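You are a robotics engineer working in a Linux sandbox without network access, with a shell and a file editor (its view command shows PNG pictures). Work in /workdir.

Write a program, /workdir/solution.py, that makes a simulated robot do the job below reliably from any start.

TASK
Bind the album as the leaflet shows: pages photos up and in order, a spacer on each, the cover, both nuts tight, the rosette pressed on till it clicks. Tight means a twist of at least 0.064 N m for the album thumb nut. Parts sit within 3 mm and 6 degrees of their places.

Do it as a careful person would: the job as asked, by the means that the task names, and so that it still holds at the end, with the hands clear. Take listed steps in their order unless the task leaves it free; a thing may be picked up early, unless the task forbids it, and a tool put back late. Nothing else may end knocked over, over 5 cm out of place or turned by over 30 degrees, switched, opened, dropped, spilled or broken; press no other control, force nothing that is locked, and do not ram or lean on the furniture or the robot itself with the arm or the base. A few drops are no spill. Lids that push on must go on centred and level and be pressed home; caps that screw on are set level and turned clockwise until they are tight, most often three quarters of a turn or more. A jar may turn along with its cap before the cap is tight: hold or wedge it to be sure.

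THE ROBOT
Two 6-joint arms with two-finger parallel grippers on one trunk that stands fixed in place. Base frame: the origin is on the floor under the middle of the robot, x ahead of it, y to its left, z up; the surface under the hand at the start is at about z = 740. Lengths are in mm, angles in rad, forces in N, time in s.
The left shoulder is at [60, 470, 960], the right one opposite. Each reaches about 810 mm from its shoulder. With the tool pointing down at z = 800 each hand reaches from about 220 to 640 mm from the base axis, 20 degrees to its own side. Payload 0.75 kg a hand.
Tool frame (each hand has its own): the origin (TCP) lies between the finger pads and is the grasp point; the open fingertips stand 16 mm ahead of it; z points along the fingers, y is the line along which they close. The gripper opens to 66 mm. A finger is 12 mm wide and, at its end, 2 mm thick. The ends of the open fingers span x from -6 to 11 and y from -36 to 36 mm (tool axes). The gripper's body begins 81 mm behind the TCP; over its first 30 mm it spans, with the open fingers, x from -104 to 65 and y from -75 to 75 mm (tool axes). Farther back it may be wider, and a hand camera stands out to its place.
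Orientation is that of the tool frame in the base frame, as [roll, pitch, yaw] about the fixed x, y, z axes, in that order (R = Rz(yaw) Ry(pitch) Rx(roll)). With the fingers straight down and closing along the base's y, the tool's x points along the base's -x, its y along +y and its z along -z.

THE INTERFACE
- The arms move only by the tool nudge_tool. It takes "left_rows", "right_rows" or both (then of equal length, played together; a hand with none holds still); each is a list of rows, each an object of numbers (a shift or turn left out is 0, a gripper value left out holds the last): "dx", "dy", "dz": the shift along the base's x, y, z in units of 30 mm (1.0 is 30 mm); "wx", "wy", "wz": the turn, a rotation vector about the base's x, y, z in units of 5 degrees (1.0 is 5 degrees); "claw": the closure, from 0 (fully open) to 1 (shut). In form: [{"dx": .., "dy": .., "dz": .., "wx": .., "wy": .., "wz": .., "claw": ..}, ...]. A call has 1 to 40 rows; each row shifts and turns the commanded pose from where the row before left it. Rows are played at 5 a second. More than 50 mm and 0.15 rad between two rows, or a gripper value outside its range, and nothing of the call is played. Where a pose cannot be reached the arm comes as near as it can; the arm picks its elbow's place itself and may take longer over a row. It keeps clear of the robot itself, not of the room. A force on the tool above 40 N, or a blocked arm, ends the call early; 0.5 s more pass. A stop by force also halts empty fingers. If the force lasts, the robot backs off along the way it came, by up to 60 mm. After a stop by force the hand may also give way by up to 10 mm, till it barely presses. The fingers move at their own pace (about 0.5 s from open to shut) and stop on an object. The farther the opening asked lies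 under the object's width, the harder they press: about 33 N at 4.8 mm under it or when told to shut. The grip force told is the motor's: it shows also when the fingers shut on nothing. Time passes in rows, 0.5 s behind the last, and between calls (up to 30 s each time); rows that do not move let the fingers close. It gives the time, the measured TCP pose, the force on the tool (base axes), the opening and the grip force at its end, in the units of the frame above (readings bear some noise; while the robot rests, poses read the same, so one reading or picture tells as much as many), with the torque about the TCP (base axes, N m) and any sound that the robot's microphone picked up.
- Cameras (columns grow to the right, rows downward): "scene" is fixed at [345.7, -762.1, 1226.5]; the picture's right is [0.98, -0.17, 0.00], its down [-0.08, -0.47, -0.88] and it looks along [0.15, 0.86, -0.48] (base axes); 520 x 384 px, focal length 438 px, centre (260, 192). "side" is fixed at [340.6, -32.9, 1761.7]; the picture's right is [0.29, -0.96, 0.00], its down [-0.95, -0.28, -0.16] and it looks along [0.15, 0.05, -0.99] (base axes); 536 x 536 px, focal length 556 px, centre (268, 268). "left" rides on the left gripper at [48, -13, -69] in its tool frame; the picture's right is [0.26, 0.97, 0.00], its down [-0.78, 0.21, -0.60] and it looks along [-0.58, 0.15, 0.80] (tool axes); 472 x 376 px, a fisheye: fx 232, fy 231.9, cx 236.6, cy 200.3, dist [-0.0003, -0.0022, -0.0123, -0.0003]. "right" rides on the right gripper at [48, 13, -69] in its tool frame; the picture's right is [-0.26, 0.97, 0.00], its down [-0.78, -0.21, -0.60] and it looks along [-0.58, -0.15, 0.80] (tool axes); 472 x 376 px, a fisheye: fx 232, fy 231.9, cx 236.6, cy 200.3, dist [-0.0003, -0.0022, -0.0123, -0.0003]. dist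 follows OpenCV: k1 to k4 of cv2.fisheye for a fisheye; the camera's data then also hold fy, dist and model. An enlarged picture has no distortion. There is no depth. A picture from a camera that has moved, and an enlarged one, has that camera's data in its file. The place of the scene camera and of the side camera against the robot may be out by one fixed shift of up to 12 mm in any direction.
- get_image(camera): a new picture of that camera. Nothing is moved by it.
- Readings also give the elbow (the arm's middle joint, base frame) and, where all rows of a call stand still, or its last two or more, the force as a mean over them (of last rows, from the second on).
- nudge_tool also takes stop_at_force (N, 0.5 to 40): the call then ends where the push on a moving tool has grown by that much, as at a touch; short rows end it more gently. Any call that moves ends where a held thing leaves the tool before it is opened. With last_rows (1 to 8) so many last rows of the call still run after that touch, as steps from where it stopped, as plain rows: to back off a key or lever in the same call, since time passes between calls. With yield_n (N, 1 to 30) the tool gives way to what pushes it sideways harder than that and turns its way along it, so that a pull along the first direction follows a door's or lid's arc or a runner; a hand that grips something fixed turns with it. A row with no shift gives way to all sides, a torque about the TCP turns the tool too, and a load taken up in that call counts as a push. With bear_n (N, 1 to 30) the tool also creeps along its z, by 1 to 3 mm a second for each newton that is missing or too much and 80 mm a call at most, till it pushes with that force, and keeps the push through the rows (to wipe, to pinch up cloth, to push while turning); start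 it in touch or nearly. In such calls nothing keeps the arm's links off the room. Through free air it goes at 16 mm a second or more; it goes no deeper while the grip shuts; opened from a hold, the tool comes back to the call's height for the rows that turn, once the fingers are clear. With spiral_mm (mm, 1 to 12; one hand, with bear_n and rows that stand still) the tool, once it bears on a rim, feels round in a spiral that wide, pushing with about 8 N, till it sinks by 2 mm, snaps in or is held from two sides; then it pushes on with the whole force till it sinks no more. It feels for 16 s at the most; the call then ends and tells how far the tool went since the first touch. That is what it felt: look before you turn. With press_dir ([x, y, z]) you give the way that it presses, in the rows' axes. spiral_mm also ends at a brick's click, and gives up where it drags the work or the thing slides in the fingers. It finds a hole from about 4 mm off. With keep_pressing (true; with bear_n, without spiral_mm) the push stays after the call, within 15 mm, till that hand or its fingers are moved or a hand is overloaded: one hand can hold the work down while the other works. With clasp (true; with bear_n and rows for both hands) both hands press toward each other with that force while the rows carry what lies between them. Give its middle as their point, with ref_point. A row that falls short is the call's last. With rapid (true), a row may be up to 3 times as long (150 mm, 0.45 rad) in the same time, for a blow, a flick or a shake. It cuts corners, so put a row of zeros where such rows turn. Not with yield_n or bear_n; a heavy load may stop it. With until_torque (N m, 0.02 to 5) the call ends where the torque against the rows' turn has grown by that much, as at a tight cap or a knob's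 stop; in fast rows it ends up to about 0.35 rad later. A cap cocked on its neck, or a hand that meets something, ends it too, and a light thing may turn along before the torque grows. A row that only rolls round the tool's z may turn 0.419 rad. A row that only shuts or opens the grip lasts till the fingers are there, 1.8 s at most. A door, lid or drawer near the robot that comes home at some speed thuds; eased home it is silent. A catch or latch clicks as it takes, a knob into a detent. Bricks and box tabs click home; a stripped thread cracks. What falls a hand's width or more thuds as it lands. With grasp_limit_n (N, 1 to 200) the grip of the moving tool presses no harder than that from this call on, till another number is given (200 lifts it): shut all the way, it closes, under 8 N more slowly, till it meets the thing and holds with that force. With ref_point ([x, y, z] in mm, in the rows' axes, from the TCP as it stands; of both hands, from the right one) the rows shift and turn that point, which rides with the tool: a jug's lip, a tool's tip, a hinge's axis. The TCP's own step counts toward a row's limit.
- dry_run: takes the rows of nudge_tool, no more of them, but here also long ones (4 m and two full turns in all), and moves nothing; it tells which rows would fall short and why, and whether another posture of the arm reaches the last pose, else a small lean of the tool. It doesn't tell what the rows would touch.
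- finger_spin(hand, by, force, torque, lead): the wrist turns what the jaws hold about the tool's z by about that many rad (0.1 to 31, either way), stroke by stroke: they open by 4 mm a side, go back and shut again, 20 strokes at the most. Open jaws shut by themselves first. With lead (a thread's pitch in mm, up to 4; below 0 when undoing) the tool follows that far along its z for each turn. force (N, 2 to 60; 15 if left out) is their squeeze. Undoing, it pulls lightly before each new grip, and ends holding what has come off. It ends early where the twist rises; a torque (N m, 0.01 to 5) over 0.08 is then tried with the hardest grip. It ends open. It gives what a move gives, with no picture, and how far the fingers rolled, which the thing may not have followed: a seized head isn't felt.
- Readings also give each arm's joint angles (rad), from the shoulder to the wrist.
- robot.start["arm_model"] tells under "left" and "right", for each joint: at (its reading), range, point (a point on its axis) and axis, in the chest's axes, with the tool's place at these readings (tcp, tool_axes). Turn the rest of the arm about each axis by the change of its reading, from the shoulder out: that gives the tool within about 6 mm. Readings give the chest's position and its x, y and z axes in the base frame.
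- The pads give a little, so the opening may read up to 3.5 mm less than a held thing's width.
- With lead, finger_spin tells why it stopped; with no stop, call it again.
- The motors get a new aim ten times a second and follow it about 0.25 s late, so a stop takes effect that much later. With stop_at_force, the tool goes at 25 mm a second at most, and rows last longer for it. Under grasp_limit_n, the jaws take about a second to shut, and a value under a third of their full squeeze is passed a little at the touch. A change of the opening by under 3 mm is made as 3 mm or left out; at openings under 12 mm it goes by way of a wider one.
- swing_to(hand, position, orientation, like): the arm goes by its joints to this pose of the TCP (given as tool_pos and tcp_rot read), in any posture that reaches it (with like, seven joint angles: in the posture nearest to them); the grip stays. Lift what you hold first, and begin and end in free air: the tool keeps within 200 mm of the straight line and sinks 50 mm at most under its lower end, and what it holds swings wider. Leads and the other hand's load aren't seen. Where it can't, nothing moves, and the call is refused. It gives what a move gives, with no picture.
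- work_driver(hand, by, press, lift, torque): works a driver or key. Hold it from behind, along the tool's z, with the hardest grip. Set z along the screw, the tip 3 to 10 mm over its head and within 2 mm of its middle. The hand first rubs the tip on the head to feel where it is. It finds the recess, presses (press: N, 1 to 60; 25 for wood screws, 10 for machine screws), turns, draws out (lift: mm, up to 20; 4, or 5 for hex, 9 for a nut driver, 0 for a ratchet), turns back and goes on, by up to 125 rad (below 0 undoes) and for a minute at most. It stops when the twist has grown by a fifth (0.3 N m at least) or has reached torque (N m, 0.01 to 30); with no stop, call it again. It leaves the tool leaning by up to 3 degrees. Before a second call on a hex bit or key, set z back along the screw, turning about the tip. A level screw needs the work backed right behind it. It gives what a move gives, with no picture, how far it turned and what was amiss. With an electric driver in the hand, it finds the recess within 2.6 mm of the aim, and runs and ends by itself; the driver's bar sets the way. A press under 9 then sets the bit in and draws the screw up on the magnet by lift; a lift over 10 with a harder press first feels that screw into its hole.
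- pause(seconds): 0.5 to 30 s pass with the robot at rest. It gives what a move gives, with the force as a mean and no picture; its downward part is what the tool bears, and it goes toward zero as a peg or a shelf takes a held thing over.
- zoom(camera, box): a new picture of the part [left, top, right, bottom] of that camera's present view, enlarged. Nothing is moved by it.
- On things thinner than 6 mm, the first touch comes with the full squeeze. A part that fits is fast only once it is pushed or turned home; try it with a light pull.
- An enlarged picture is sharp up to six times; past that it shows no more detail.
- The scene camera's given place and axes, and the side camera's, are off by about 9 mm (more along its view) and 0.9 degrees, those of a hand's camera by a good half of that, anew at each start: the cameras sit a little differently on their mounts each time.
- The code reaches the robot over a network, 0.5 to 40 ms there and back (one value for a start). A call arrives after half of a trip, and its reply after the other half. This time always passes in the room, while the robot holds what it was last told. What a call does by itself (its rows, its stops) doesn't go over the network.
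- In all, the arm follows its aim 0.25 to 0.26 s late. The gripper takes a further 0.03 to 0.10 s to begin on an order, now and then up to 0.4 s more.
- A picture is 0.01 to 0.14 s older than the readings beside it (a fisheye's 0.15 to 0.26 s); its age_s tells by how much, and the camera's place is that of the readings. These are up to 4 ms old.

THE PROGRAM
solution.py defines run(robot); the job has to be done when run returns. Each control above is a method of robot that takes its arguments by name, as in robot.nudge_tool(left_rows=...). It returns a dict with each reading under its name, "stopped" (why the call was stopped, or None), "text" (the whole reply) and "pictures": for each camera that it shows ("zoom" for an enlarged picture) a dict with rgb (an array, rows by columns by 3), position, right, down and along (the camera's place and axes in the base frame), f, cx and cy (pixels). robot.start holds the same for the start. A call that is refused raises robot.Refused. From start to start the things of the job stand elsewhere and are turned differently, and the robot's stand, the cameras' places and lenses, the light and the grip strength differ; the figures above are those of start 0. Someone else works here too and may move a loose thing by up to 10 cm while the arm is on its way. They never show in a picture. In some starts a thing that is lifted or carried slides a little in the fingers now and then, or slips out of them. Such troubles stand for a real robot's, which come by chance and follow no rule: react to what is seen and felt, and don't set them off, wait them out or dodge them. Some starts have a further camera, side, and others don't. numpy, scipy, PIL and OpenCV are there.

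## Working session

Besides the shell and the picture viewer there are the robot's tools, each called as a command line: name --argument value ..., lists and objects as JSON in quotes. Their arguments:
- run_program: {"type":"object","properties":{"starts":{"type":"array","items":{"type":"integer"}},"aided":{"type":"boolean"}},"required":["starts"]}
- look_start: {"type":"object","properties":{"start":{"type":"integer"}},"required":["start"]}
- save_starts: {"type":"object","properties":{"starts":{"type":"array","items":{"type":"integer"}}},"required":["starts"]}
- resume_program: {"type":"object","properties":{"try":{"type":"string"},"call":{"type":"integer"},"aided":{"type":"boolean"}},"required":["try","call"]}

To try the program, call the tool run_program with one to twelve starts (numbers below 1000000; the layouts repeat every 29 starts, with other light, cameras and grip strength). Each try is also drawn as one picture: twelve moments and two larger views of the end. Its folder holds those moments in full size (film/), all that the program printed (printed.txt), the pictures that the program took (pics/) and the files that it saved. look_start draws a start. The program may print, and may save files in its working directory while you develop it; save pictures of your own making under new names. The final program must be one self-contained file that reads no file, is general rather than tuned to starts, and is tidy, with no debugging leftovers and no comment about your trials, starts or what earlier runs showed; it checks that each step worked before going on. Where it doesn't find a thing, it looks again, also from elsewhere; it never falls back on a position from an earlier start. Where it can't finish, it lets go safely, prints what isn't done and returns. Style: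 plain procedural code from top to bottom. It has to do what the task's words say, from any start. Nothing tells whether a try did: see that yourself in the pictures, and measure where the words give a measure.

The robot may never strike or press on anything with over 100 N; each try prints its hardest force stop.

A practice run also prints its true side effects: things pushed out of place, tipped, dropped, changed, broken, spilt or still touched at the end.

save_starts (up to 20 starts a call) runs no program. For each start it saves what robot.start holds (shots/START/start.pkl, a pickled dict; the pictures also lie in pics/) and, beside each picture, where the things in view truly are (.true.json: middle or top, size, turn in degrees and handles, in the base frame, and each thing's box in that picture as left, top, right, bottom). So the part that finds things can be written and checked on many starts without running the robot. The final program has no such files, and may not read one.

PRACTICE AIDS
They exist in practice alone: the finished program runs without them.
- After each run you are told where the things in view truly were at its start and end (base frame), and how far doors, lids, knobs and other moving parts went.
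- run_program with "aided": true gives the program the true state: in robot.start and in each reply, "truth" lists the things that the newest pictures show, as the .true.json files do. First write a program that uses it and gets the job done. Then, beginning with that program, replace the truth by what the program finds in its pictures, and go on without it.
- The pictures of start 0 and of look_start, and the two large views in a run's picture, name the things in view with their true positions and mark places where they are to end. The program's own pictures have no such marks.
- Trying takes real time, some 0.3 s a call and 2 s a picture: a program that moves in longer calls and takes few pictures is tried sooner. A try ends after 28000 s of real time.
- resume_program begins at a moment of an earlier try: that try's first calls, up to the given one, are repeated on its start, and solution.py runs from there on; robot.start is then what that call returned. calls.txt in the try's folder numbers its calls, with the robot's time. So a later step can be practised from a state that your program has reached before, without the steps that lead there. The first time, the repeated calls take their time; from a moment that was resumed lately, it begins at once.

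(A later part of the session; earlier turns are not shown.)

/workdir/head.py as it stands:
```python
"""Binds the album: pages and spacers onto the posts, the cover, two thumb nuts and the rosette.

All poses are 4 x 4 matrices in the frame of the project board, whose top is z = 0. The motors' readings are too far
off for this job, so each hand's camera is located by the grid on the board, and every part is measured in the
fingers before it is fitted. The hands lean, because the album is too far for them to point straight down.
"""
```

```bash
cd /workdir && ls -la *.py | head -80 && cat build.sh && cat final.py && cat e6.py && wc -l a_core.py b_see.py c_plan.py d_work.py head.py dbg.py
```

```text
-rw-r--r-- 1 agent agent  29773 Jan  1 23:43 a_core.py
-rw-r--r-- 1 agent agent  22975 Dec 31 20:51 a_core_v1.py
-rw-r--r-- 1 agent agent  29001 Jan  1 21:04 a_core_v37.py
-rw-r--r-- 1 agent agent  29380 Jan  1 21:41 a_core_v39.py
-rw-r--r-- 1 agent agent  27579 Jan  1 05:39 a_core_v4.py
-rw-r--r-- 1 agent agent  27580 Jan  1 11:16 a_core_v5.py
-rw-r--r-- 1 agent agent  15004 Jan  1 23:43 b_see.py
-rw-r--r-- 1 agent agent   8452 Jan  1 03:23 b_see_v3.py
-rw-r--r-- 1 agent agent  12903 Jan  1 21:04 b_see_v37.py
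-rw-r--r-- 1 agent agent  14906 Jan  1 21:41 b_see_v39.py
-rw-r--r-- 1 agent agent   9352 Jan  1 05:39 b_see_v4.py
-rw-r--r-- 1 agent agent  10475 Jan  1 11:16 b_see_v5.py
-rw-r--r-- 1 agent agent   1824 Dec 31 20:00 base0.py
-rw-r--r-- 1 agent agent  15185 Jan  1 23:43 c_plan.py
-rw-r--r-- 1 agent agent  14900 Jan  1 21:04 c_plan_v37.py
-rw-r--r-- 1 agent agent  15132 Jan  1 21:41 c_plan_v39.py
-rw-r--r-- 1 agent agent   7449 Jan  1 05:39 c_plan_v4.py
-rw-r--r-- 1 agent agent   7876 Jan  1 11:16 c_plan_v5.py
-rw-r--r-- 1 agent agent  14108 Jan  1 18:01 c_plan_v6.py
-rw-r--r-- 1 agent agent  37819 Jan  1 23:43 d_work.py
-rw-r--r-- 1 agent agent  11191 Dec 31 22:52 d_work_v1.py
-rw-r--r-- 1 agent agent  15247 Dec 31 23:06 d_work_v2.py
-rw-r--r-- 1 agent agent  23659 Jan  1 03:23 d_work_v3.py
-rw-r--r-- 1 agent agent  35383 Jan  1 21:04 d_work_v37.py
-rw-r--r-- 1 agent agent  37151 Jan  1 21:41 d_work_v39.py
-rw-r--r-- 1 agent agent  25483 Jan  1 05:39 d_work_v4.py
-rw-r--r-- 1 agent agent  28831 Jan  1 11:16 d_work_v5.py
-rw-r--r-- 1 agent agent  35442 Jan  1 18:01 d_work_v6.py
-rw-r--r-- 1 agent agent   5159 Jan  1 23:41 dbg.py
-rw-r--r-- 1 agent agent   1048 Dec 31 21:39 e1.py
-rw-r--r-- 1 agent agent   1870 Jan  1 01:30 e2.py
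-rw-r--r-- 1 agent agent     99 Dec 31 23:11 e3.py
-rw-r--r-- 1 agent agent   2245 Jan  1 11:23 e4.py
-rw-r--r-- 1 agent agent    134 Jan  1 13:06 e5.py
-rw-r--r-- 1 agent agent     94 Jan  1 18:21 e6.py
-rw-r--r-- 1 agent agent    505 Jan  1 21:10 e7.py
-rw-r--r-- 1 agent agent   1342 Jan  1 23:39 e8.py
-rw-r--r-- 1 agent agent   1381 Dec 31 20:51 exp.py
-rw-r--r-- 1 agent agent   1093 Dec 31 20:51 exp0.py
-rw-r--r-- 1 agent agent    386 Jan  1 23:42 final.py
-rw-r--r-- 1 agent agent    437 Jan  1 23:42 head.py
-rw-r--r-- 1 agent agent   1283 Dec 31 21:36 jj.py
-rw-r--r-- 1 agent agent   1446 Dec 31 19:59 kin.py
-rw-r--r-- 1 agent agent   1732 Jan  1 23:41 lib.py
-rw-r--r-- 1 agent agent    237 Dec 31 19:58 m.py
-rw-r--r-- 1 agent agent    714 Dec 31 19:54 mont.py
-rw-r--r-- 1 agent agent    367 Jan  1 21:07 p1.py
-rw-r--r-- 1 agent agent  14147 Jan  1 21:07 p2.py
-rw-r--r-- 1 agent agent   2769 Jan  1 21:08 p3.py
-rw-r--r-- 1 agent agent   6366 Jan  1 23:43 p4.py
-rw-r--r-- 1 agent agent   1214 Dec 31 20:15 plot.py
-rw-r--r-- 1 agent agent     37 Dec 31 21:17 res.py
-rw-r--r-- 1 agent agent    661 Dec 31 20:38 rr.py
-rw-r--r-- 1 agent agent  54064 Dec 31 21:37 sol_keep.py
-rw-r--r-- 1 agent agent 102962 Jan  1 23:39 solution.py
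-rw-r--r-- 1 agent agent    876 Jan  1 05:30 st.py
-rw-r--r-- 1 agent agent    558 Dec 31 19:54 summ.py
-rw-r--r-- 1 agent agent    703 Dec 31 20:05 t1.py
-rw-r--r-- 1 agent agent    560 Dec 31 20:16 t10.py
-rw-r--r-- 1 agent agent   1375 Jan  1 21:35 t100.py
-rw-r--r-- 1 agent agent   1669 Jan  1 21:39 t101.py
-rw-r--r-- 1 agent agent   1625 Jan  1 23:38 t102.py
-rw-r--r-- 1 agent agent    740 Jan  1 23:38 t103.py
-rw-r--r-- 1 agent agent    885 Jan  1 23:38 t104.py
-rw-r--r-- 1 agent agent    681 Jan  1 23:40 t105.py
-rw-r--r-- 1 agent agent    444 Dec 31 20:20 t11.py
-rw-r--r-- 1 agent agent    579 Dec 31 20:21 t12.py
-rw-r--r-- 1 agent agent    517 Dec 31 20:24 t13.py
-rw-r--r-- 1 agent agent   2367 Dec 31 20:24 t14.py
-rw-r--r-- 1 agent agent   1501 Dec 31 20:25 t15.py
-rw-r--r-- 1 agent agent    754 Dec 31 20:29 t16.py
-rw-r--r-- 1 agent agent    392 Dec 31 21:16 t17.py
-rw-r--r-- 1 agent agent    286 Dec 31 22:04 t18.py
-rw-r--r-- 1 agent agent   1263 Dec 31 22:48 t19.py
-rw-r--r-- 1 agent agent    615 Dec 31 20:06 t2.py
-rw-r--r-- 1 agent agent   1954 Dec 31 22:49 t20.py
-rw-r--r-- 1 agent agent    982 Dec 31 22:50 t21.py
-rw-r--r-- 1 agent agent    551 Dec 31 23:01 t22.py
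-rw-r--r-- 1 agent agent    600 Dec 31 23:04 t23.py
-rw-r--r-- 1 agent agent   1509 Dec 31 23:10 t24.py
#!/bin/bash
cat "$@" dbg.py > solution.py; python3 -m py_compile solution.py
import re,sys,py_compile
src=''.join(open(f).read() for f in ('head.py','a_core.py','b_see.py','c_plan.py','d_work.py'))
out=[l for l in src.splitlines(True) if not re.match(r"\s*(if .*: )?print\('( |mount|board|rim)",l)]
open(sys.argv[1],'w').write(''.join(out));py_compile.compile(sys.argv[1],doraise=True)
for i,l in enumerate(out):
    if len(l)>121: print(i+1,len(l)-1,l.rstrip())


DROPS = {'page': 0.15, 'spacer': 0.2, 'cover': 0.3, 'nut': 0.4, 'rosette': 0.5}
NEAR = 0.65
   619 a_core.py
   257 b_see.py
   271 c_plan.py
   789 d_work.py
     6 head.py
   105 dbg.py
  2047 total
```

```bash
cd /workdir && cat head.py a_core.py
```

```text
"""Binds the album: pages and spacers onto the posts, the cover, two thumb nuts and the rosette.

All poses are 4 x 4 matrices in the frame of the project board, whose top is z = 0. The motors' readings are too far
off for this job, so each hand's camera is located by the grid on the board, and every part is measured in the
fingers before it is fitted. The hands lean, because the album is too far for them to point straight down.
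"""
import functools
import itertools
from types import SimpleNamespace

import cv2
import numpy as np
from scipy import ndimage, optimize, stats
from scipy.spatial.transform import Rotation

BOARD_HALF = np.array([160.0, 380.0])
BOARD_HEIGHT = 746.0
TABLE = -6.0
ASKEW = -2.0
GRID = 25.4
BROWN = np.array([115.0, 83.0, 56.0])
UP = np.array([0.0, 0.0, 1.0])
TURNING = [0, 1, 3, 4, 5, 6]
SAG = np.array([0, 23, 10, 0, 0, 0]) / 1000
BAND = np.array([2.5, 15, 8, 3, 3, 3]) / 1000
RUN_UP = np.array([5, 20, 18, 12, 12, 12]) / 1000
STIFFNESS = np.array([43, 265, 227, 10, 70, 10])
SAFE = 64.0
PIXEL = 2.0
HANDOVER = 6.0
POST_X, POST_Y, POST_TOP = 40.0, 20.0, 38.0
LEDGE = 30.0
STUD_Y = -8.5
PITCH = 0.8
TIGHT = 0.064
LEANS = (0, 10, 18, 25, 31, 36, 39, 42, 44)
PAGE_ORDER = ("red", "cream", "green", "pink", "blue")

world = SimpleNamespace(robot=None, arms={}, things=[], fixtures=[], album=None, stack=3.0,
                        snapped=False, view=None, in_hand=None)


class Trouble(Exception):
    """Something that the program cannot put right."""


# ---------------------------------------------------------------- geometry

def rot(vector):
    return cv2.Rodrigues(np.array(vector, float))[0]


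def frame(axes, place):
    pose = np.eye(4)
    pose[:3, :3], pose[:3, 3] = axes, place
    return pose


def flat(x, y, z, yaw=0.0):
    return frame(rot([0, 0, yaw]), [x, y, z])


def inv(pose):
    return frame(pose[:3, :3].T, -pose[:3, :3].T @ pose[:3, 3])


def apply(pose, points):
    return np.asarray(points, float) @ pose[:3, :3].T + pose[:3, 3]


def gap(start, end):
    """Shift and rotation vector that lead from one pose to another."""
    return np.r_[end[:3, 3] - start[:3, 3], Rotation.from_matrix(end[:3, :3] @ start[:3, :3].T).as_rotvec()]


def shifted(pose, step):
    return frame(rot(step[3:]) @ pose[:3, :3], pose[:3, 3] + step[:3])


def raised(pose, height):
    return frame(pose[:3, :3], pose[:3, 3] + height * UP)


def turned_about(place, yaw, pose):
    return flat(*place, yaw) @ flat(*-place) @ pose


def heading(pose):
    return np.arctan2(pose[1, 0], pose[0, 0])


def wrap(angle):
    return (angle + np.pi) % (2 * np.pi) - np.pi


def leaning(place, yaw, lean):
    """Tool pose with the fingers pointing down and, by lean degrees, toward yaw; the camera is on top."""
    return frame(rot([0, 0, yaw]) @ rot([0, -np.radians(lean), 0]) @ np.diag([1.0, -1.0, -1.0]), place)


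def angle_about(axis, u, v):
    return np.arctan2(np.linalg.det([axis, u, v]), u @ v - (axis @ u) * (axis @ v))


# -------------------------------------------------------------- kinematics

def forward(arm, q):
    pose = np.eye(4)
    for axis, point, turn in zip(arm.axes, arm.points, q - arm.at):
        axes = rot(axis * turn)
        pose = pose @ frame(axes, point - axes @ point)
    return pose @ arm.home


def inverse(arm, pose):
    """Joint angles for a pose as the motors read it, elbow up; the arm stretches toward what is too far."""
    axes, (shoulder, elbow, wrist) = arm.axes, arm.points[[1, 2, 4]]
    motion = pose @ inv(arm.home)
    goal, upper, fore = apply(motion, wrist) - shoulder, shoulder - elbow, wrist - elbow
    bend = angle_about(axes[2], fore, upper)
    cosine = (upper @ upper + fore @ fore - goal @ goal) / 2 / np.linalg.norm(upper) / np.linalg.norm(fore)
    d = np.zeros(6)
    d[2] = bend - np.sign(bend) * np.arccos(np.clip(cosine, -1, 1))
    d[0] = angle_about(axes[0], wrist - shoulder, goal)
    d[1] = angle_about(axes[1], rot(axes[2] * d[2]) @ fore - upper, goal @ rot(axes[0] * d[0]))
    rest = (rot(axes[0] * d[0]) @ rot(axes[1] * d[1]) @ rot(axes[2] * d[2])).T @ motion[:3, :3]
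    bend = angle_about(axes[4], axes[5], axes[3])
    d[4] = bend - np.sign(bend) * np.arccos(np.clip(axes[3] @ rest @ axes[5], -1, 1))
    d[3] = angle_about(axes[3], rot(axes[4] * d[4]) @ axes[5], rest @ axes[5])
    d[5] = angle_about(axes[5], axes[4], (rot(axes[3] * d[3]) @ rot(axes[4] * d[4])).T @ rest @ axes[4])
    return wrap(arm.at + d)


def tip_pose(arm, q=None, calib=None):
    """True pose of the point between the fingertips, in the board's frame."""
    q, calib = arm.q if q is None else q, arm.calib if calib is None else calib
    return frame(rot(calib[3:6]), calib[:3]) @ forward(arm, q + calib[6:12]) @ flat(*calib[12:])


def joints_for(arm, tip):
    calib = arm.calib
    return inverse(arm, inv(frame(rot(calib[3:6]), calib[:3])) @ tip @ flat(*-calib[12:])) - calib[6:12]


def read_pose(reply, name):
    return frame(Rotation.from_euler('xyz', reply[name + '_tcp_rot']).as_matrix(), reply[name + '_tool_pos'])


def note(reply):
    """Takes both arms' state from a reply; joint and tool readings are merged."""
    for name, arm in world.arms.items():
        q = np.array(reply[name + '_joint angles'])[TURNING]
        pose, weight = forward(arm, q), np.repeat([1 / 0.2, 1 / 0.0007], 3)
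        slope = np.array([gap(pose, forward(arm, q + 1e-3 * e)) * weight / 1e-3 for e in np.eye(6)])
        arm.q = q + np.linalg.solve(slope @ slope.T + np.eye(6) / 0.0007 ** 2,
                                    slope @ (gap(pose, read_pose(reply, name)) * weight))
        arm.opening = reply[name + '_opening']
    world.snapped |= any(line.startswith('heard') and ('snap' in line or 'click' in line)
                         for line in reply.get('text', '').splitlines())
    return reply


def make_arm(start, name):
    """An arm's model and state.

    q: joint readings; aim: where the motors were sent; sure: whether that aim is known; felt: lags of the joints;
    calib: base pose, joint offsets and fingertip place, with their covariance, spread; mount: the camera's pose and
    held: the load's pose, both in the fingertips' frame; taken: the load's pose when gripped; gain: white balance."""
    model = start['arm_model'][name]
    chest = frame(np.array(start['chest axes']).T, start['chest position'])
    axes = np.array(model['axis'])[TURNING] @ chest[:3, :3].T
    tool = Rotation.from_matrix(np.array(model['tool_axes']).T).as_matrix()
    return SimpleNamespace(
        name=name, side=1 if name == 'left' else -1, axes=axes / np.linalg.norm(axes, axis=1)[:, None],
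        points=apply(chest, np.array(model['point'])[TURNING]), at=np.array(model['at'])[TURNING],
        limits=np.array(model['range'])[TURNING], home=chest @ frame(tool, model['tcp']),
        calib=np.r_[0, 0, -BOARD_HEIGHT, np.zeros(9), 1, 0, 14.5],
        spread=np.diag(np.r_[60, 60, 5, 0.004, 0.004, 0.1, 0.001, [0.03] * 5, 2, 1, 2] ** 2),
        felt=[(np.full(6, 9), np.full(6, way), SAG - way * BAND) for way in (1, -1)],
        q=None, aim=None, sure=False, parked=False, opening=None, held=None, taken=None, hold=None,
        mount=None, seen_at=None, gain=np.ones(3))


# ------------------------------------------------------------------ motion

def play(arm, aims, openings, **options):
    """Sends the motors through a list of joint aims, one a row. A stop leaves their aim unknown."""
    rows, pose = [], forward(arm, arm.aim)
    for aim, opening in zip(aims, openings):
        aim = np.clip(aim, arm.limits[:, 0] + 0.01, arm.limits[:, 1] - 0.01)
        step, pose = gap(pose, forward(arm, aim)), forward(arm, aim)
        count = int(max(np.linalg.norm(step[:3]) / 48, np.linalg.norm(step[3:]) / 0.145)) + 1
        values = (np.r_[step[:3] / 30, np.degrees(step[3:]) / 5] / count).tolist()
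        values += [] if opening is None else [float(1 - opening / 66)]
        rows += [dict(zip(('dx', 'dy', 'dz', 'wx', 'wy', 'wz', 'claw'), values))] * count
    for first in range(0, len(rows), 40):
        reply = note(world.robot.nudge_tool(**{arm.name + '_rows': rows[first:first + 40]}, yield_n=30, **options))
        arm.aim = aim
        if reply['stopped'] or 'out of reach' in reply['text']:
            arm.aim, arm.sure = arm.q - hang(arm, arm.q)[0], False
            break
    return reply


def hang(arm, q):
    """How far each joint sags from its aim, and its dead band, as felt in postures like this one."""
    postures, ways, lags = np.array(arm.felt).transpose(1, 0, 2)
    weight = abs(ways) * (0.03 + np.exp(-((postures - q)[:, :3] ** 2).sum(1, keepdims=True) / 0.1))
    ahead, back = ((weight * lags * side).sum(0) / (weight * side).sum(0) for side in (ways > 0, ways < 0))
    return (ahead + back) / 2, np.maximum(back - ahead, 0) / 2


def spaced(arm, path, pace, turn=0.09):
    """Postures along a path of postures, about pace mm apart, with a gentle start and end."""
    poses = [forward(arm, q) for q in path]
    steps = [gap(a, b) for a, b in zip(poses, poses[1:])]
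    length = [max(np.linalg.norm(s[:3]) / pace, np.linalg.norm(s[3:]) / turn, abs(d).max() / turn / 2, 1e-6)
              for s, d in zip(steps, np.diff(path, axis=0))]
    marks = np.r_[0, np.cumsum(length)]
    share = np.linspace(0, 1, int(marks[-1] * 1.5) + 3)[1:]
    share = share * share * (3 - 2 * share)
    return list(np.array([np.interp(share * marks[-1], marks, joint) for joint in np.transpose(path)]).T)


def aims_for(arm, postures):
    """Motor aims that make up for sag and friction along postures, and the way each joint last went."""
    aims, way, last = [], np.zeros(6), arm.q
    for q in postures:
        moved = abs(q - last) > 0.0015
        way, last = np.where(moved, np.sign(q - last), way), np.where(moved, q, last)
        sag, band = hang(arm, q)
        aims.append(q - sag + way * band)
    return aims, way


def follow(arm, postures, free=True, opening=None, after=0, **options):
    """Goes through postures and ends with the joints at ease. In free air it learns how they hang.

    The fingers go to an opening first, or after so many postures."""
    aims, way = aims_for(arm, postures)
    start, end, still = arm.q, postures[-1], [arm.aim] * (opening is not None and not after)
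    rows = still + aims + [aims[-1]] * 2 + [end - hang(arm, end)[0]]
    reply = play(arm, rows, [None] * after + [opening] * (len(rows) - after), **options)
    if free and arm.sure:
        moved = np.ptp([start] + postures, axis=0) > 0.004
        arm.felt.append((arm.q, way * moved * (aims[-1] < arm.limits[:, 1] - 0.01), arm.q - aims[-1]))
    return reply


def swing(arm, q):
    """Goes to a posture through free air; this also makes the motors' aim known."""
    pose = forward(arm, q)
    try:
        reply = note(world.robot.swing_to(
            hand=arm.name, position=pose[:3, 3].tolist(), like=np.insert(q, 2, 0).tolist(),
            orientation=Rotation.from_matrix(pose[:3, :3]).as_euler('xyz').tolist()))
    except world.robot.Refused:
        print('  REFUSED')
        return
    arm.aim, arm.sure = q, not reply['stopped']


def line(arm, start, goal):
    """Postures along a short straight move. The elbow's friction costs most, so the others stand in for it."""
    here, path, others = tip_pose(arm, start), [start], np.delete(np.eye(6), 2, 0)
    weight = np.repeat([10, 200], 3)
    for share in np.linspace(0, 1, 5)[1:]:
        q, target = path[-1], shifted(here, gap(here, goal) * share)
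        for _ in range(2):
            pose = tip_pose(arm, q)
            slope = np.array([gap(pose, tip_pose(arm, q + 1e-3 * e)) * weight / 1e-3 for e in others])
            q = q + np.linalg.solve(slope @ slope.T + 400 * np.eye(5), slope @ (gap(pose, target) * weight)) @ others
        path.append(q)
    if np.linalg.norm(gap(tip_pose(arm, q), goal)[3:]) > 0.025:
        return [start] + [joints_for(arm, shifted(here, gap(here, goal) * share)) for share in (0.25, 0.5, 0.75, 1)]
    return path


def glide(arm, goal, pace=5, **options):
    """A short straight move of the fingertips."""
    return follow(arm, spaced(arm, line(arm, arm.q, goal), pace), **options)


def wriggling(arm, path, pace=0.35):
    """Postures that creep along a path while the tool sways by a millimetre, so that holes find their posts."""
    postures = np.array(spaced(arm, path, pace))
    phase = 2 * np.pi * np.arange(len(postures))[::-1]
    return list(postures + np.outer(np.sin(phase / 9), [0.0022, 0, 0, 0, 0, 0])
                + np.outer(np.sin(phase / 6), [0, 0, 0, 0, 0.007, 0]))


def wriggle(arm, goal, pace=0.35):
    follow(arm, wriggling(arm, line(arm, arm.q, goal), pace), free=False)


def come_down(arm, goal, bias=0, depth=0, sway=False):
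    """Comes down on a pose with all joints on the move, which repeats best, and goes depth mm on.

    Returns the bias on the joints that would have met the pose."""
    onward = line(arm, joints_for(arm, goal), raised(goal, -max(depth, 8)))
    start = onward[0] - np.where(onward[-1] - onward[0] < -0.002, -RUN_UP, RUN_UP)
    postures = spaced(arm, [arm.q, start + bias], 8)
    if sway:
        postures += spaced(arm, np.array([start] + onward[:2]) + bias, 4) + wriggling(arm, np.array(onward[1:]) + bias)
    else:
        postures += spaced(arm, np.array([start] + onward[:5 if depth else 1]) + bias, 4)
    follow(arm, postures, free=False)
    return bias + onward[0] - arm.q


def crossing(arm, start, end, heights):
    """Postures that lead by the joints from one to another, with the fingertips at these heights."""
    path = np.linspace(start, end, len(heights))
    for q, height in zip(path, heights):
        for _ in range(2):
            z = tip_pose(arm, q)[2, 3]
            q[1] += 0.01 * (height - z) / (tip_pose(arm, q + [0, 0.01, 0, 0, 0, 0])[2, 3] - z)
    return list(path)


def travel(arm, goal, height=SAFE, opening=None):
    """Rises to a safe height, crosses over and comes down on a pose. A load is carried low, in case it falls."""
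    if not arm.sure:
        here = tip_pose(arm)
        follow(arm, spaced(arm, line(arm, arm.q, raised(here, max(height + 30 - here[2, 3], 0))), 12))
        swing(arm, arm.q)
    here, end = tip_pose(arm), joints_for(arm, goal)
    if arm.held is None:
        heights, pace = np.linspace(max(height, here[2, 3]), max(height, goal[2, 3] + 8), 12), 36
    else:
        heights, pace = carrying_heights(arm, crossing(arm, arm.q, end, np.full(12, 40))), 26
        heights[0], heights[-1] = max(heights[0], here[2, 3]), max(heights[-1], goal[2, 3] + 8)
    lift = line(arm, arm.q, raised(here, heights[0] - here[2, 3]))
    drop = line(arm, end, raised(goal, heights[-1] - goal[2, 3]))[::-1]
    rise = spaced(arm, lift, 12) if heights[0] > here[2, 3] + 3 else []
    follow(arm, rise + spaced(arm, crossing(arm, lift[-1], drop[0], heights), pace, 0.12) + spaced(arm, drop, 12),
           opening=opening, after=len(rise))
    if arm.sure:
        swing(arm, arm.aim)


def grip(arm, opening, limit=200):
    claw = float(np.clip(1 - opening / 66, 0, 1))
< truncated lines 344-348 >
..."""
    middle = arm.q
    for way in (1, -1, 1, -1):
        far = middle - way * np.array([12, 45, -30, 15, 15, 15]) / 1000
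        follow(arm, spaced(arm, [arm.q, far], 25) + spaced(arm, [far, middle], 10))


# ----------------------------------------------------------------- cameras

def given_pose(picture):
    axes = np.array([picture['right'], picture['down'], picture['along']]).T
    return frame(Rotation.from_matrix(axes).as_matrix(), picture['position'])


def project(picture, points):
    """Pixels of points given in the camera's frame."""
    off_axis = np.hypot(points[..., 0], points[..., 1]) + 1e-9
    angle = np.arctan2(off_axis, points[..., 2])
    if 'dist' in picture:
        radius = angle * np.polyval(np.r_[picture['dist'][::-1], 1], angle ** 2)
    else:
        radius = np.tan(angle)
    scale = np.where(angle < 1.06, radius, 50) / off_axis
    return np.stack([picture['f'] * scale * points[..., 0] + picture['cx'] - 0.5,
                     picture.get('fy', picture['f']) * scale * points[..., 1] + picture['cy'] - 0.5], -1)


def rays(picture, pixels):
    """Directions, in the camera's frame, of fisheye pixels."""
    plane = (pixels + 0.5 - [picture['cx'], picture['cy']]) / [picture['f'], picture['fy']]
    radius = np.linalg.norm(plane, axis=-1, keepdims=True) + 1e-9
    angle = radius
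    for _ in range(4):
        angle = radius / np.polyval(np.r_[picture['dist'][::-1], 1], angle ** 2)
    return np.concatenate([plane / radius * np.sin(angle), np.cos(angle)], -1)


def sample(image, picture, pose, points):
    """Image values at points of a thing whose pose in the camera's frame is given; NaN out of view."""
    pixels = project(picture, apply(pose, points)).astype(np.float32).reshape(len(points), -1, 2)
    values = cv2.remap(image, pixels[..., 0], pixels[..., 1], cv2.INTER_CUBIC,
                       borderMode=cv2.BORDER_CONSTANT, borderValue=[np.nan] * 4)
    return values.reshape(points.shape[:-1] + image.shape[2:])


def profiles(image, picture, pose, points, along, across, offsets, width):
    """Image values on short lines across an edge, each averaged along the edge."""
    spots = (points[:, None, None] + across[:, None, None] * offsets[:, None, None]
             + along[:, None, None] * np.linspace(-width, width, 7)[:, None])
    return sample(image, picture, pose, spots).mean(2)


def peaks(scores, offsets):
    """Place and height of each row's highest peak; no height where it lies at the row's end."""
    scores = np.nan_to_num(scores)
    index, rows = np.clip(scores.argmax(1), 1, len(offsets) - 2), np.arange(len(scores))
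    a, b, c = scores[rows, index - 1], scores[rows, index], scores[rows, index + 1]
    shift = np.clip(0.5 * (a - c) / np.minimum(a - 2 * b + c, -1e-9), -1, 1)
    return offsets[index] + shift * (offsets[1] - offsets[0]), b * (b >= a) * (b >= c)


def fit_lines(picture, pose_of, prior, spread, guess, points, along, found, noise):
    """Adjusts parameters till a model's edges pass through the points found on them.

    Returns the parameters, their covariance and each point's miss in pixels."""
    pixels = project(picture, apply(pose_of(guess), found))
    weight, steps = np.linalg.inv(spread), np.sqrt(np.diag(spread)) * 1e-3
    for _ in range(5):
        pose = pose_of(guess)
        model = project(picture, apply(pose, points))
        normal = (project(picture, apply(pose, points + 0.3 * along)) - model)[:, ::-1] * [1, -1]
        normal /= np.linalg.norm(normal, axis=1, keepdims=True) + 1e-9
        miss = ((pixels - model) * normal).sum(1)
        slope = np.array([((project(picture, apply(pose_of(guess + step), points)) - model) * normal).sum(1)
                          for step in np.diag(steps)]) / steps[:, None]
        scale = max(noise, 1.5 * np.median(abs(miss)))
        trust = slope / (scale * (1 + (miss / scale) ** 2)) ** 2
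        information = trust @ slope.T + weight
        guess = guess + np.linalg.solve(information, trust @ miss + weight @ (prior - guess))
    return guess, np.linalg.inv(information), miss


def segments(*lines):
    """Points, about so many mm apart, and directions along (start, end, spacing) lines."""
    points, along = [], []
    for start, end, spacing in lines:
        run = np.subtract(end, start, dtype=float)
        count = max(1, round(np.linalg.norm(run) / spacing))
        points += [start + run * (k + 0.5) / count for k in range(count)]
        along += [run / np.linalg.norm(run)] * count
    return np.array(points), np.array(along)


# ------------------------------------------------------------- calibration

def calibrate_mount(arm):
    """Finds where the hand's camera sits, from the open fingers' outline against the bare table."""
    picture = world.robot.zoom(camera=arm.name, box=[120, 80, 360, 272])['pictures']['zoom']
    nominal = inv(forward(arm, arm.q) @ flat(*arm.calib[12:])) @ given_pose(picture)
    lines = []
    for side in (1, -1):
        a, b, c, d, e = (np.array([[11.0, 12.3, -27.4], [4.9, 1.45, 0], [4.9, 0.15, 0], [-4.9, 0.05, 0],
                                   [-14.2, 2.55, -27.4]]) + [0, arm.opening / 2, 0]) * [1, side, 1]
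        lines += [(*pair[::side], 1.5) for pair in ((a, b), (c, d), (d, e))]
    points, along = segments(*lines)
    grey = picture['rgb'].astype(np.float32).mean(2)
    grey /= np.percentile(grey, 75)
    across = np.cross(points - nominal[:3, 3], along)
    across /= np.linalg.norm(across, axis=1, keepdims=True)
    shifts = np.mgrid[-16:17:2, -16:17:2, -16:17:2].reshape(3, -1).T
    outside, inside = (sample(np.minimum(grey, 0.6), picture, inv(nominal), points + across * d - shifts[:, None])
                       for d in (1.2, -1.2))
    shift = np.r_[shifts[np.nan_to_num(outside - inside).sum(1).argmax()], 0, 0, 0]
    spread = np.diag(np.repeat([6.0, 0.008], 3) ** 2)
    for reach in (3, 1.5, 1):
        offsets = np.linspace(-reach, reach, 31)
        values = profiles(grey, picture, inv(shifted(nominal, shift)), points, along, across, offsets, 0.4)
        offset, height = peaks(np.gradient(values, axis=1), offsets)
        ok = height > 0.02
        if ok.sum() < 30:
            return False
        shift, _, miss = fit_lines(picture, lambda s: inv(shifted(nominal, s)), np.zeros(6), spread, shift,
                                   points[ok], along[ok], (points + across * offset[:, None])[ok], 0.5)
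    arm.mount = shifted(nominal, shift)
    print('mount', arm.name, shift.round(3), (abs(miss) < 1).sum(), len(points), np.median(abs(miss)))
    return (abs(miss) < 1).sum() > 0.7 * len(points)


def board_in_camera(arm, calib=None):
    return inv(tip_pose(arm, calib=calib) @ arm.mount)


def find_board(arm):
    """From high up, fits the board's outline; the board's frame is then the frame of all poses."""
    picture = world.robot.get_image(camera=arm.name)['pictures'][arm.name]
    rgb = cv2.GaussianBlur(picture['rgb'].astype(np.float32), (0, 0), 0.8) + 1
    bright = rgb.min(2)
    rgb /= np.median(rgb[(bright > np.percentile(bright, 75)) & (bright < np.percentile(bright, 92))], axis=0)
    red, green, blue = rgb.transpose(2, 0, 1)
    brown = (red > 1.12 * green) & (red < 1.7 * green) & (green > 1.1 * blue) & (green < 1.8 * blue) & (red > 0.2)
    labels, count = ndimage.label(ndimage.binary_opening(brown, iterations=2))
    if not count:
        return False
    board = labels == np.bincount(labels[brown & (labels > 0)]).argmax()
    arm.gain = (BROWN / np.median(picture['rgb'][board], axis=0)).astype(np.float32)
    rim = ndimage.binary_dilation(board) & ~ndimage.binary_fill_holes(board)
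    hull = cv2.fillConvexPoly(np.zeros(rim.shape, np.uint8), cv2.convexHull(cv2.findNonZero(board.astype(np.uint8))), 1)
    rim &= ndimage.maximum_filter(blue * (hull == 0), 7) > 0.5
    if rim.sum() < 200:
        return False
    directions = rays(picture, np.argwhere(rim)[:, ::-1])

    def on_board(calib):
        camera = inv(board_in_camera(arm, calib))
        ways = directions @ camera[:3, :3].T
        return camera[:2, 3] - ways[:, :2] * camera[2, 3] / np.minimum(ways[:, 2:], -0.1)

    start, sigma = arm.calib.copy(), np.sqrt(np.diag(arm.spread))
    corners = cv2.boxPoints(cv2.minAreaRect(on_board(start).astype(np.float32)))
    short = min(corners[1] - corners[0], corners[2] - corners[1], key=np.linalg.norm)
    base = inv(flat(*corners.mean(0), 0, np.arctan(short[1] / short[0]))) @ frame(rot(start[3:6]), start[:3])
    start[:6] = gap(np.eye(4), base)
    fit = optimize.least_squares(
        lambda d: np.r_[(abs(on_board(start + d * sigma)) - BOARD_HALF).max(1) / 3, d], np.zeros(15), loss='soft_l1')
    arm.calib = start + fit.x * sigma
    print('board', arm.name, rim.sum(), np.median(abs(fit.fun)), arm.calib.round(3))
    if not locate(arm, picture).locked:
        return False
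    print('rim', np.percentile(abs((abs(on_board(arm.calib)) - BOARD_HALF).max(1)), [50, 75, 90]))
    return np.percentile(abs((abs(on_board(arm.calib)) - BOARD_HALF).max(1)), 88) < 10


def grid_lines():
    lines = [([i * GRID, (j + 0.1) * GRID, 0], [i * GRID, (j + 0.9) * GRID, 0], 10)
             for i in range(-6, 7) for j in range(-14, 14)]
    lines += [([(i + 0.1) * GRID, j * GRID, 0], [(i + 0.9) * GRID, j * GRID, 0], 10)
              for i in range(-6, 6) for j in range(-14, 15)]
    return segments(*lines)


GRID_POINTS, GRID_ALONG = grid_lines()


def finger_points(opening, depths):
    """Corners of the two fingers' cross-sections at these depths behind their tips."""
    d = np.array(depths, float)[:, None]
    corners = np.stack([[4.9, 4.9, -4.9, -4.9] + d * [0.22, 0.22, -0.34, -0.34],
                        [0, 1.5, 1.5, 0] + d * [0.05, 0.4, 0.4, 0.08] + opening / 2, -d * [1, 1, 1, 1]], -1)
    return [corners.reshape(-1, 3) * [1, side, 1] for side in (1, -1)]


def without_fingers(arm, picture, rgb):
    """The picture with NaN where the fingers hide the view."""
    hidden = np.zeros(rgb.shape[:2], np.uint8)
    for finger in finger_points(arm.opening, np.arange(0, 81, 10)):
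        pixels = project(picture, apply(inv(arm.mount), finger)).round().astype(np.int32)
        for first in range(0, len(pixels) - 4, 4):
            cv2.fillConvexPoly(hidden, cv2.convexHull(pixels[first:first + 8]), 1)
    return np.where(ndimage.binary_dilation(hidden, iterations=2)[..., None], np.nan, rgb).astype(np.float32)


def outline_shift(picture, pose, bare, white):
    """How far from its expected place the board shows, by where its bare top meets the white table."""
    corners = np.array([[1, 1, 0], [-1, 1, 0], [-1, -1, 0], [1, -1, 0], [1, 1, 0]]) * np.r_[BOARD_HALF, 0]
    points, along = segments(*[(a, b, 12) for a, b in zip(corners, corners[1:])])
    steps, out, shift = np.arange(-32, 33, 2), 4 * np.cross(along, UP), np.zeros(3)
    for axis in np.eye(3)[:2]:
        own, shifts = abs(out @ axis) > 1, np.outer(steps, axis)
        inside, outside = (sample(image.astype(np.float32), picture, pose, (points + step)[own] + shifts[:, None])
                           for image, step in ((bare, -out), (white, out)))
        scores = np.nansum(inside * outside, 1) - 0.1 * abs(steps)
        shift += shifts[scores.argmax()] * (scores.max() > 3)
    return shift


def locate(arm, picture):
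    """Corrects the arm's calibration by the grid on the board; gives the picture with its true pose."""
    rgb = picture['rgb'].astype(np.float32)
    soft = cv2.GaussianBlur(rgb, (0, 0), 0.8) + 1
    pose = board_in_camera(arm)
    ratio = np.log(soft * arm.gain / BROWN)
    level = ratio.mean(2)
    bare = (abs(ratio - level[..., None]).max(2) < 0.13) & (level > -0.8) & (level < 0.4)
    ridges = np.clip(cv2.GaussianBlur(level, (0, 0), 0.3) - cv2.GaussianBlur(level, (0, 0), 2.2), -0.1, 0.1)
    ridges = (ridges * ndimage.binary_erosion(bare, iterations=2)).astype(np.float32)
    moved = 0 if arm.seen_at is None else np.linalg.norm(arm.q - arm.seen_at)
    spread = arm.spread + np.diag(np.r_[0.2, 0.2, 0.1, 0, 0, 0.0005, [0.0005 + 0.004 * moved] * 6, 0, 0, 0] ** 2)
    calib, locked = arm.calib.copy(), False
    if tip_pose(arm)[2, 3] > 80:
        calib[:3] -= outline_shift(picture, pose, bare, ratio[..., 2] > 0.8)
    across, pose = np.cross(UP, GRID_ALONG), board_in_camera(arm, calib)
    pixels = project(picture, apply(pose, GRID_POINTS))
    sharp = np.linalg.norm(project(picture, apply(pose, GRID_POINTS + across)) - pixels, axis=1) > 0.45
    shown = sharp & (pixels > 3).all(1) & (pixels < np.array(rgb.shape[1::-1]) - 4).all(1)
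    points, along, across = GRID_POINTS[shown], GRID_ALONG[shown], across[shown]
    for reach in (12, 6, 3, 1.5) if len(points) > 30 else ():
        offsets = np.linspace(-reach, reach, int(reach * 6) + 5)
        offset, height = peaks(profiles(ridges, picture, board_in_camera(arm, calib), points, along, across,
                                        offsets, 3), offsets)
        ok, locked = height > 0.006, False
        ways, shifts = along[ok, :2] > 0.5, (across * offset[:, None])[ok]
        if ways.sum(0).min() < 12:
            break
        common = np.array([np.median(shifts[ways[:, 1], 0]), np.median(shifts[ways[:, 0], 1]), 0])
        calib[:3] -= common
        calib, after, miss = fit_lines(picture, lambda c: board_in_camera(arm, c), arm.calib, spread, calib,
                                       points[ok], along[ok], points[ok] + shifts - common, 0.4)
        good = abs(miss) < 0.4
        locked = (ways[good].sum(0) > np.maximum(0.55 * ways.sum(0), 12)).all()
    if locked:
        if np.linalg.norm(gap(tip_pose(arm), tip_pose(arm, calib=calib))[:3]) > 4: print('  locate', arm.name, good.sum(), good.mean().round(2), np.median(abs(miss)).round(2), (gap(tip_pose(arm), tip_pose(arm, calib=calib)) * [1, 1, 1, 1000, 1000, 1000]).round(1))
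        arm.calib, arm.spread, arm.seen_at = calib, after, arm.q
    if not locked: print('  NOLOCK', arm.name)
    return SimpleNamespace(picture=picture, rgb=without_fingers(arm, picture, rgb * arm.gain), white=255 * arm.gain,
                           board=board_in_camera(arm), tip=tip_pose(arm), locked=locked)


def look(arm):
    return locate(arm, world.robot.get_image(camera=arm.name)['pictures'][arm.name])


def set_up(arm):
    """Turns the hand camera-side up and calibrates it on the fingers and on the board."""
    for x, y in ((270, 190), (230, 280), (250, 110)):
        swing(arm, joints_for(arm, leaning([x, arm.side * y, 110], 0, 30)))
        grip(arm, 66)
        if calibrate_mount(arm):
            break
    else:
        raise Trouble('the fingers of the %s hand could not be made out' % arm.name)
    base = arm.calib
    for x, y in ((420, 100), (380, 180), (470, 40)):
        arm.calib = base
        swing(arm, joints_for(arm, leaning([x, arm.side * y, 190], 0, 33)))
        note(world.robot.pause(seconds=0.5))
        if find_board(arm):
            return feel_friction(arm)
    raise Trouble('the board could not be found')
```

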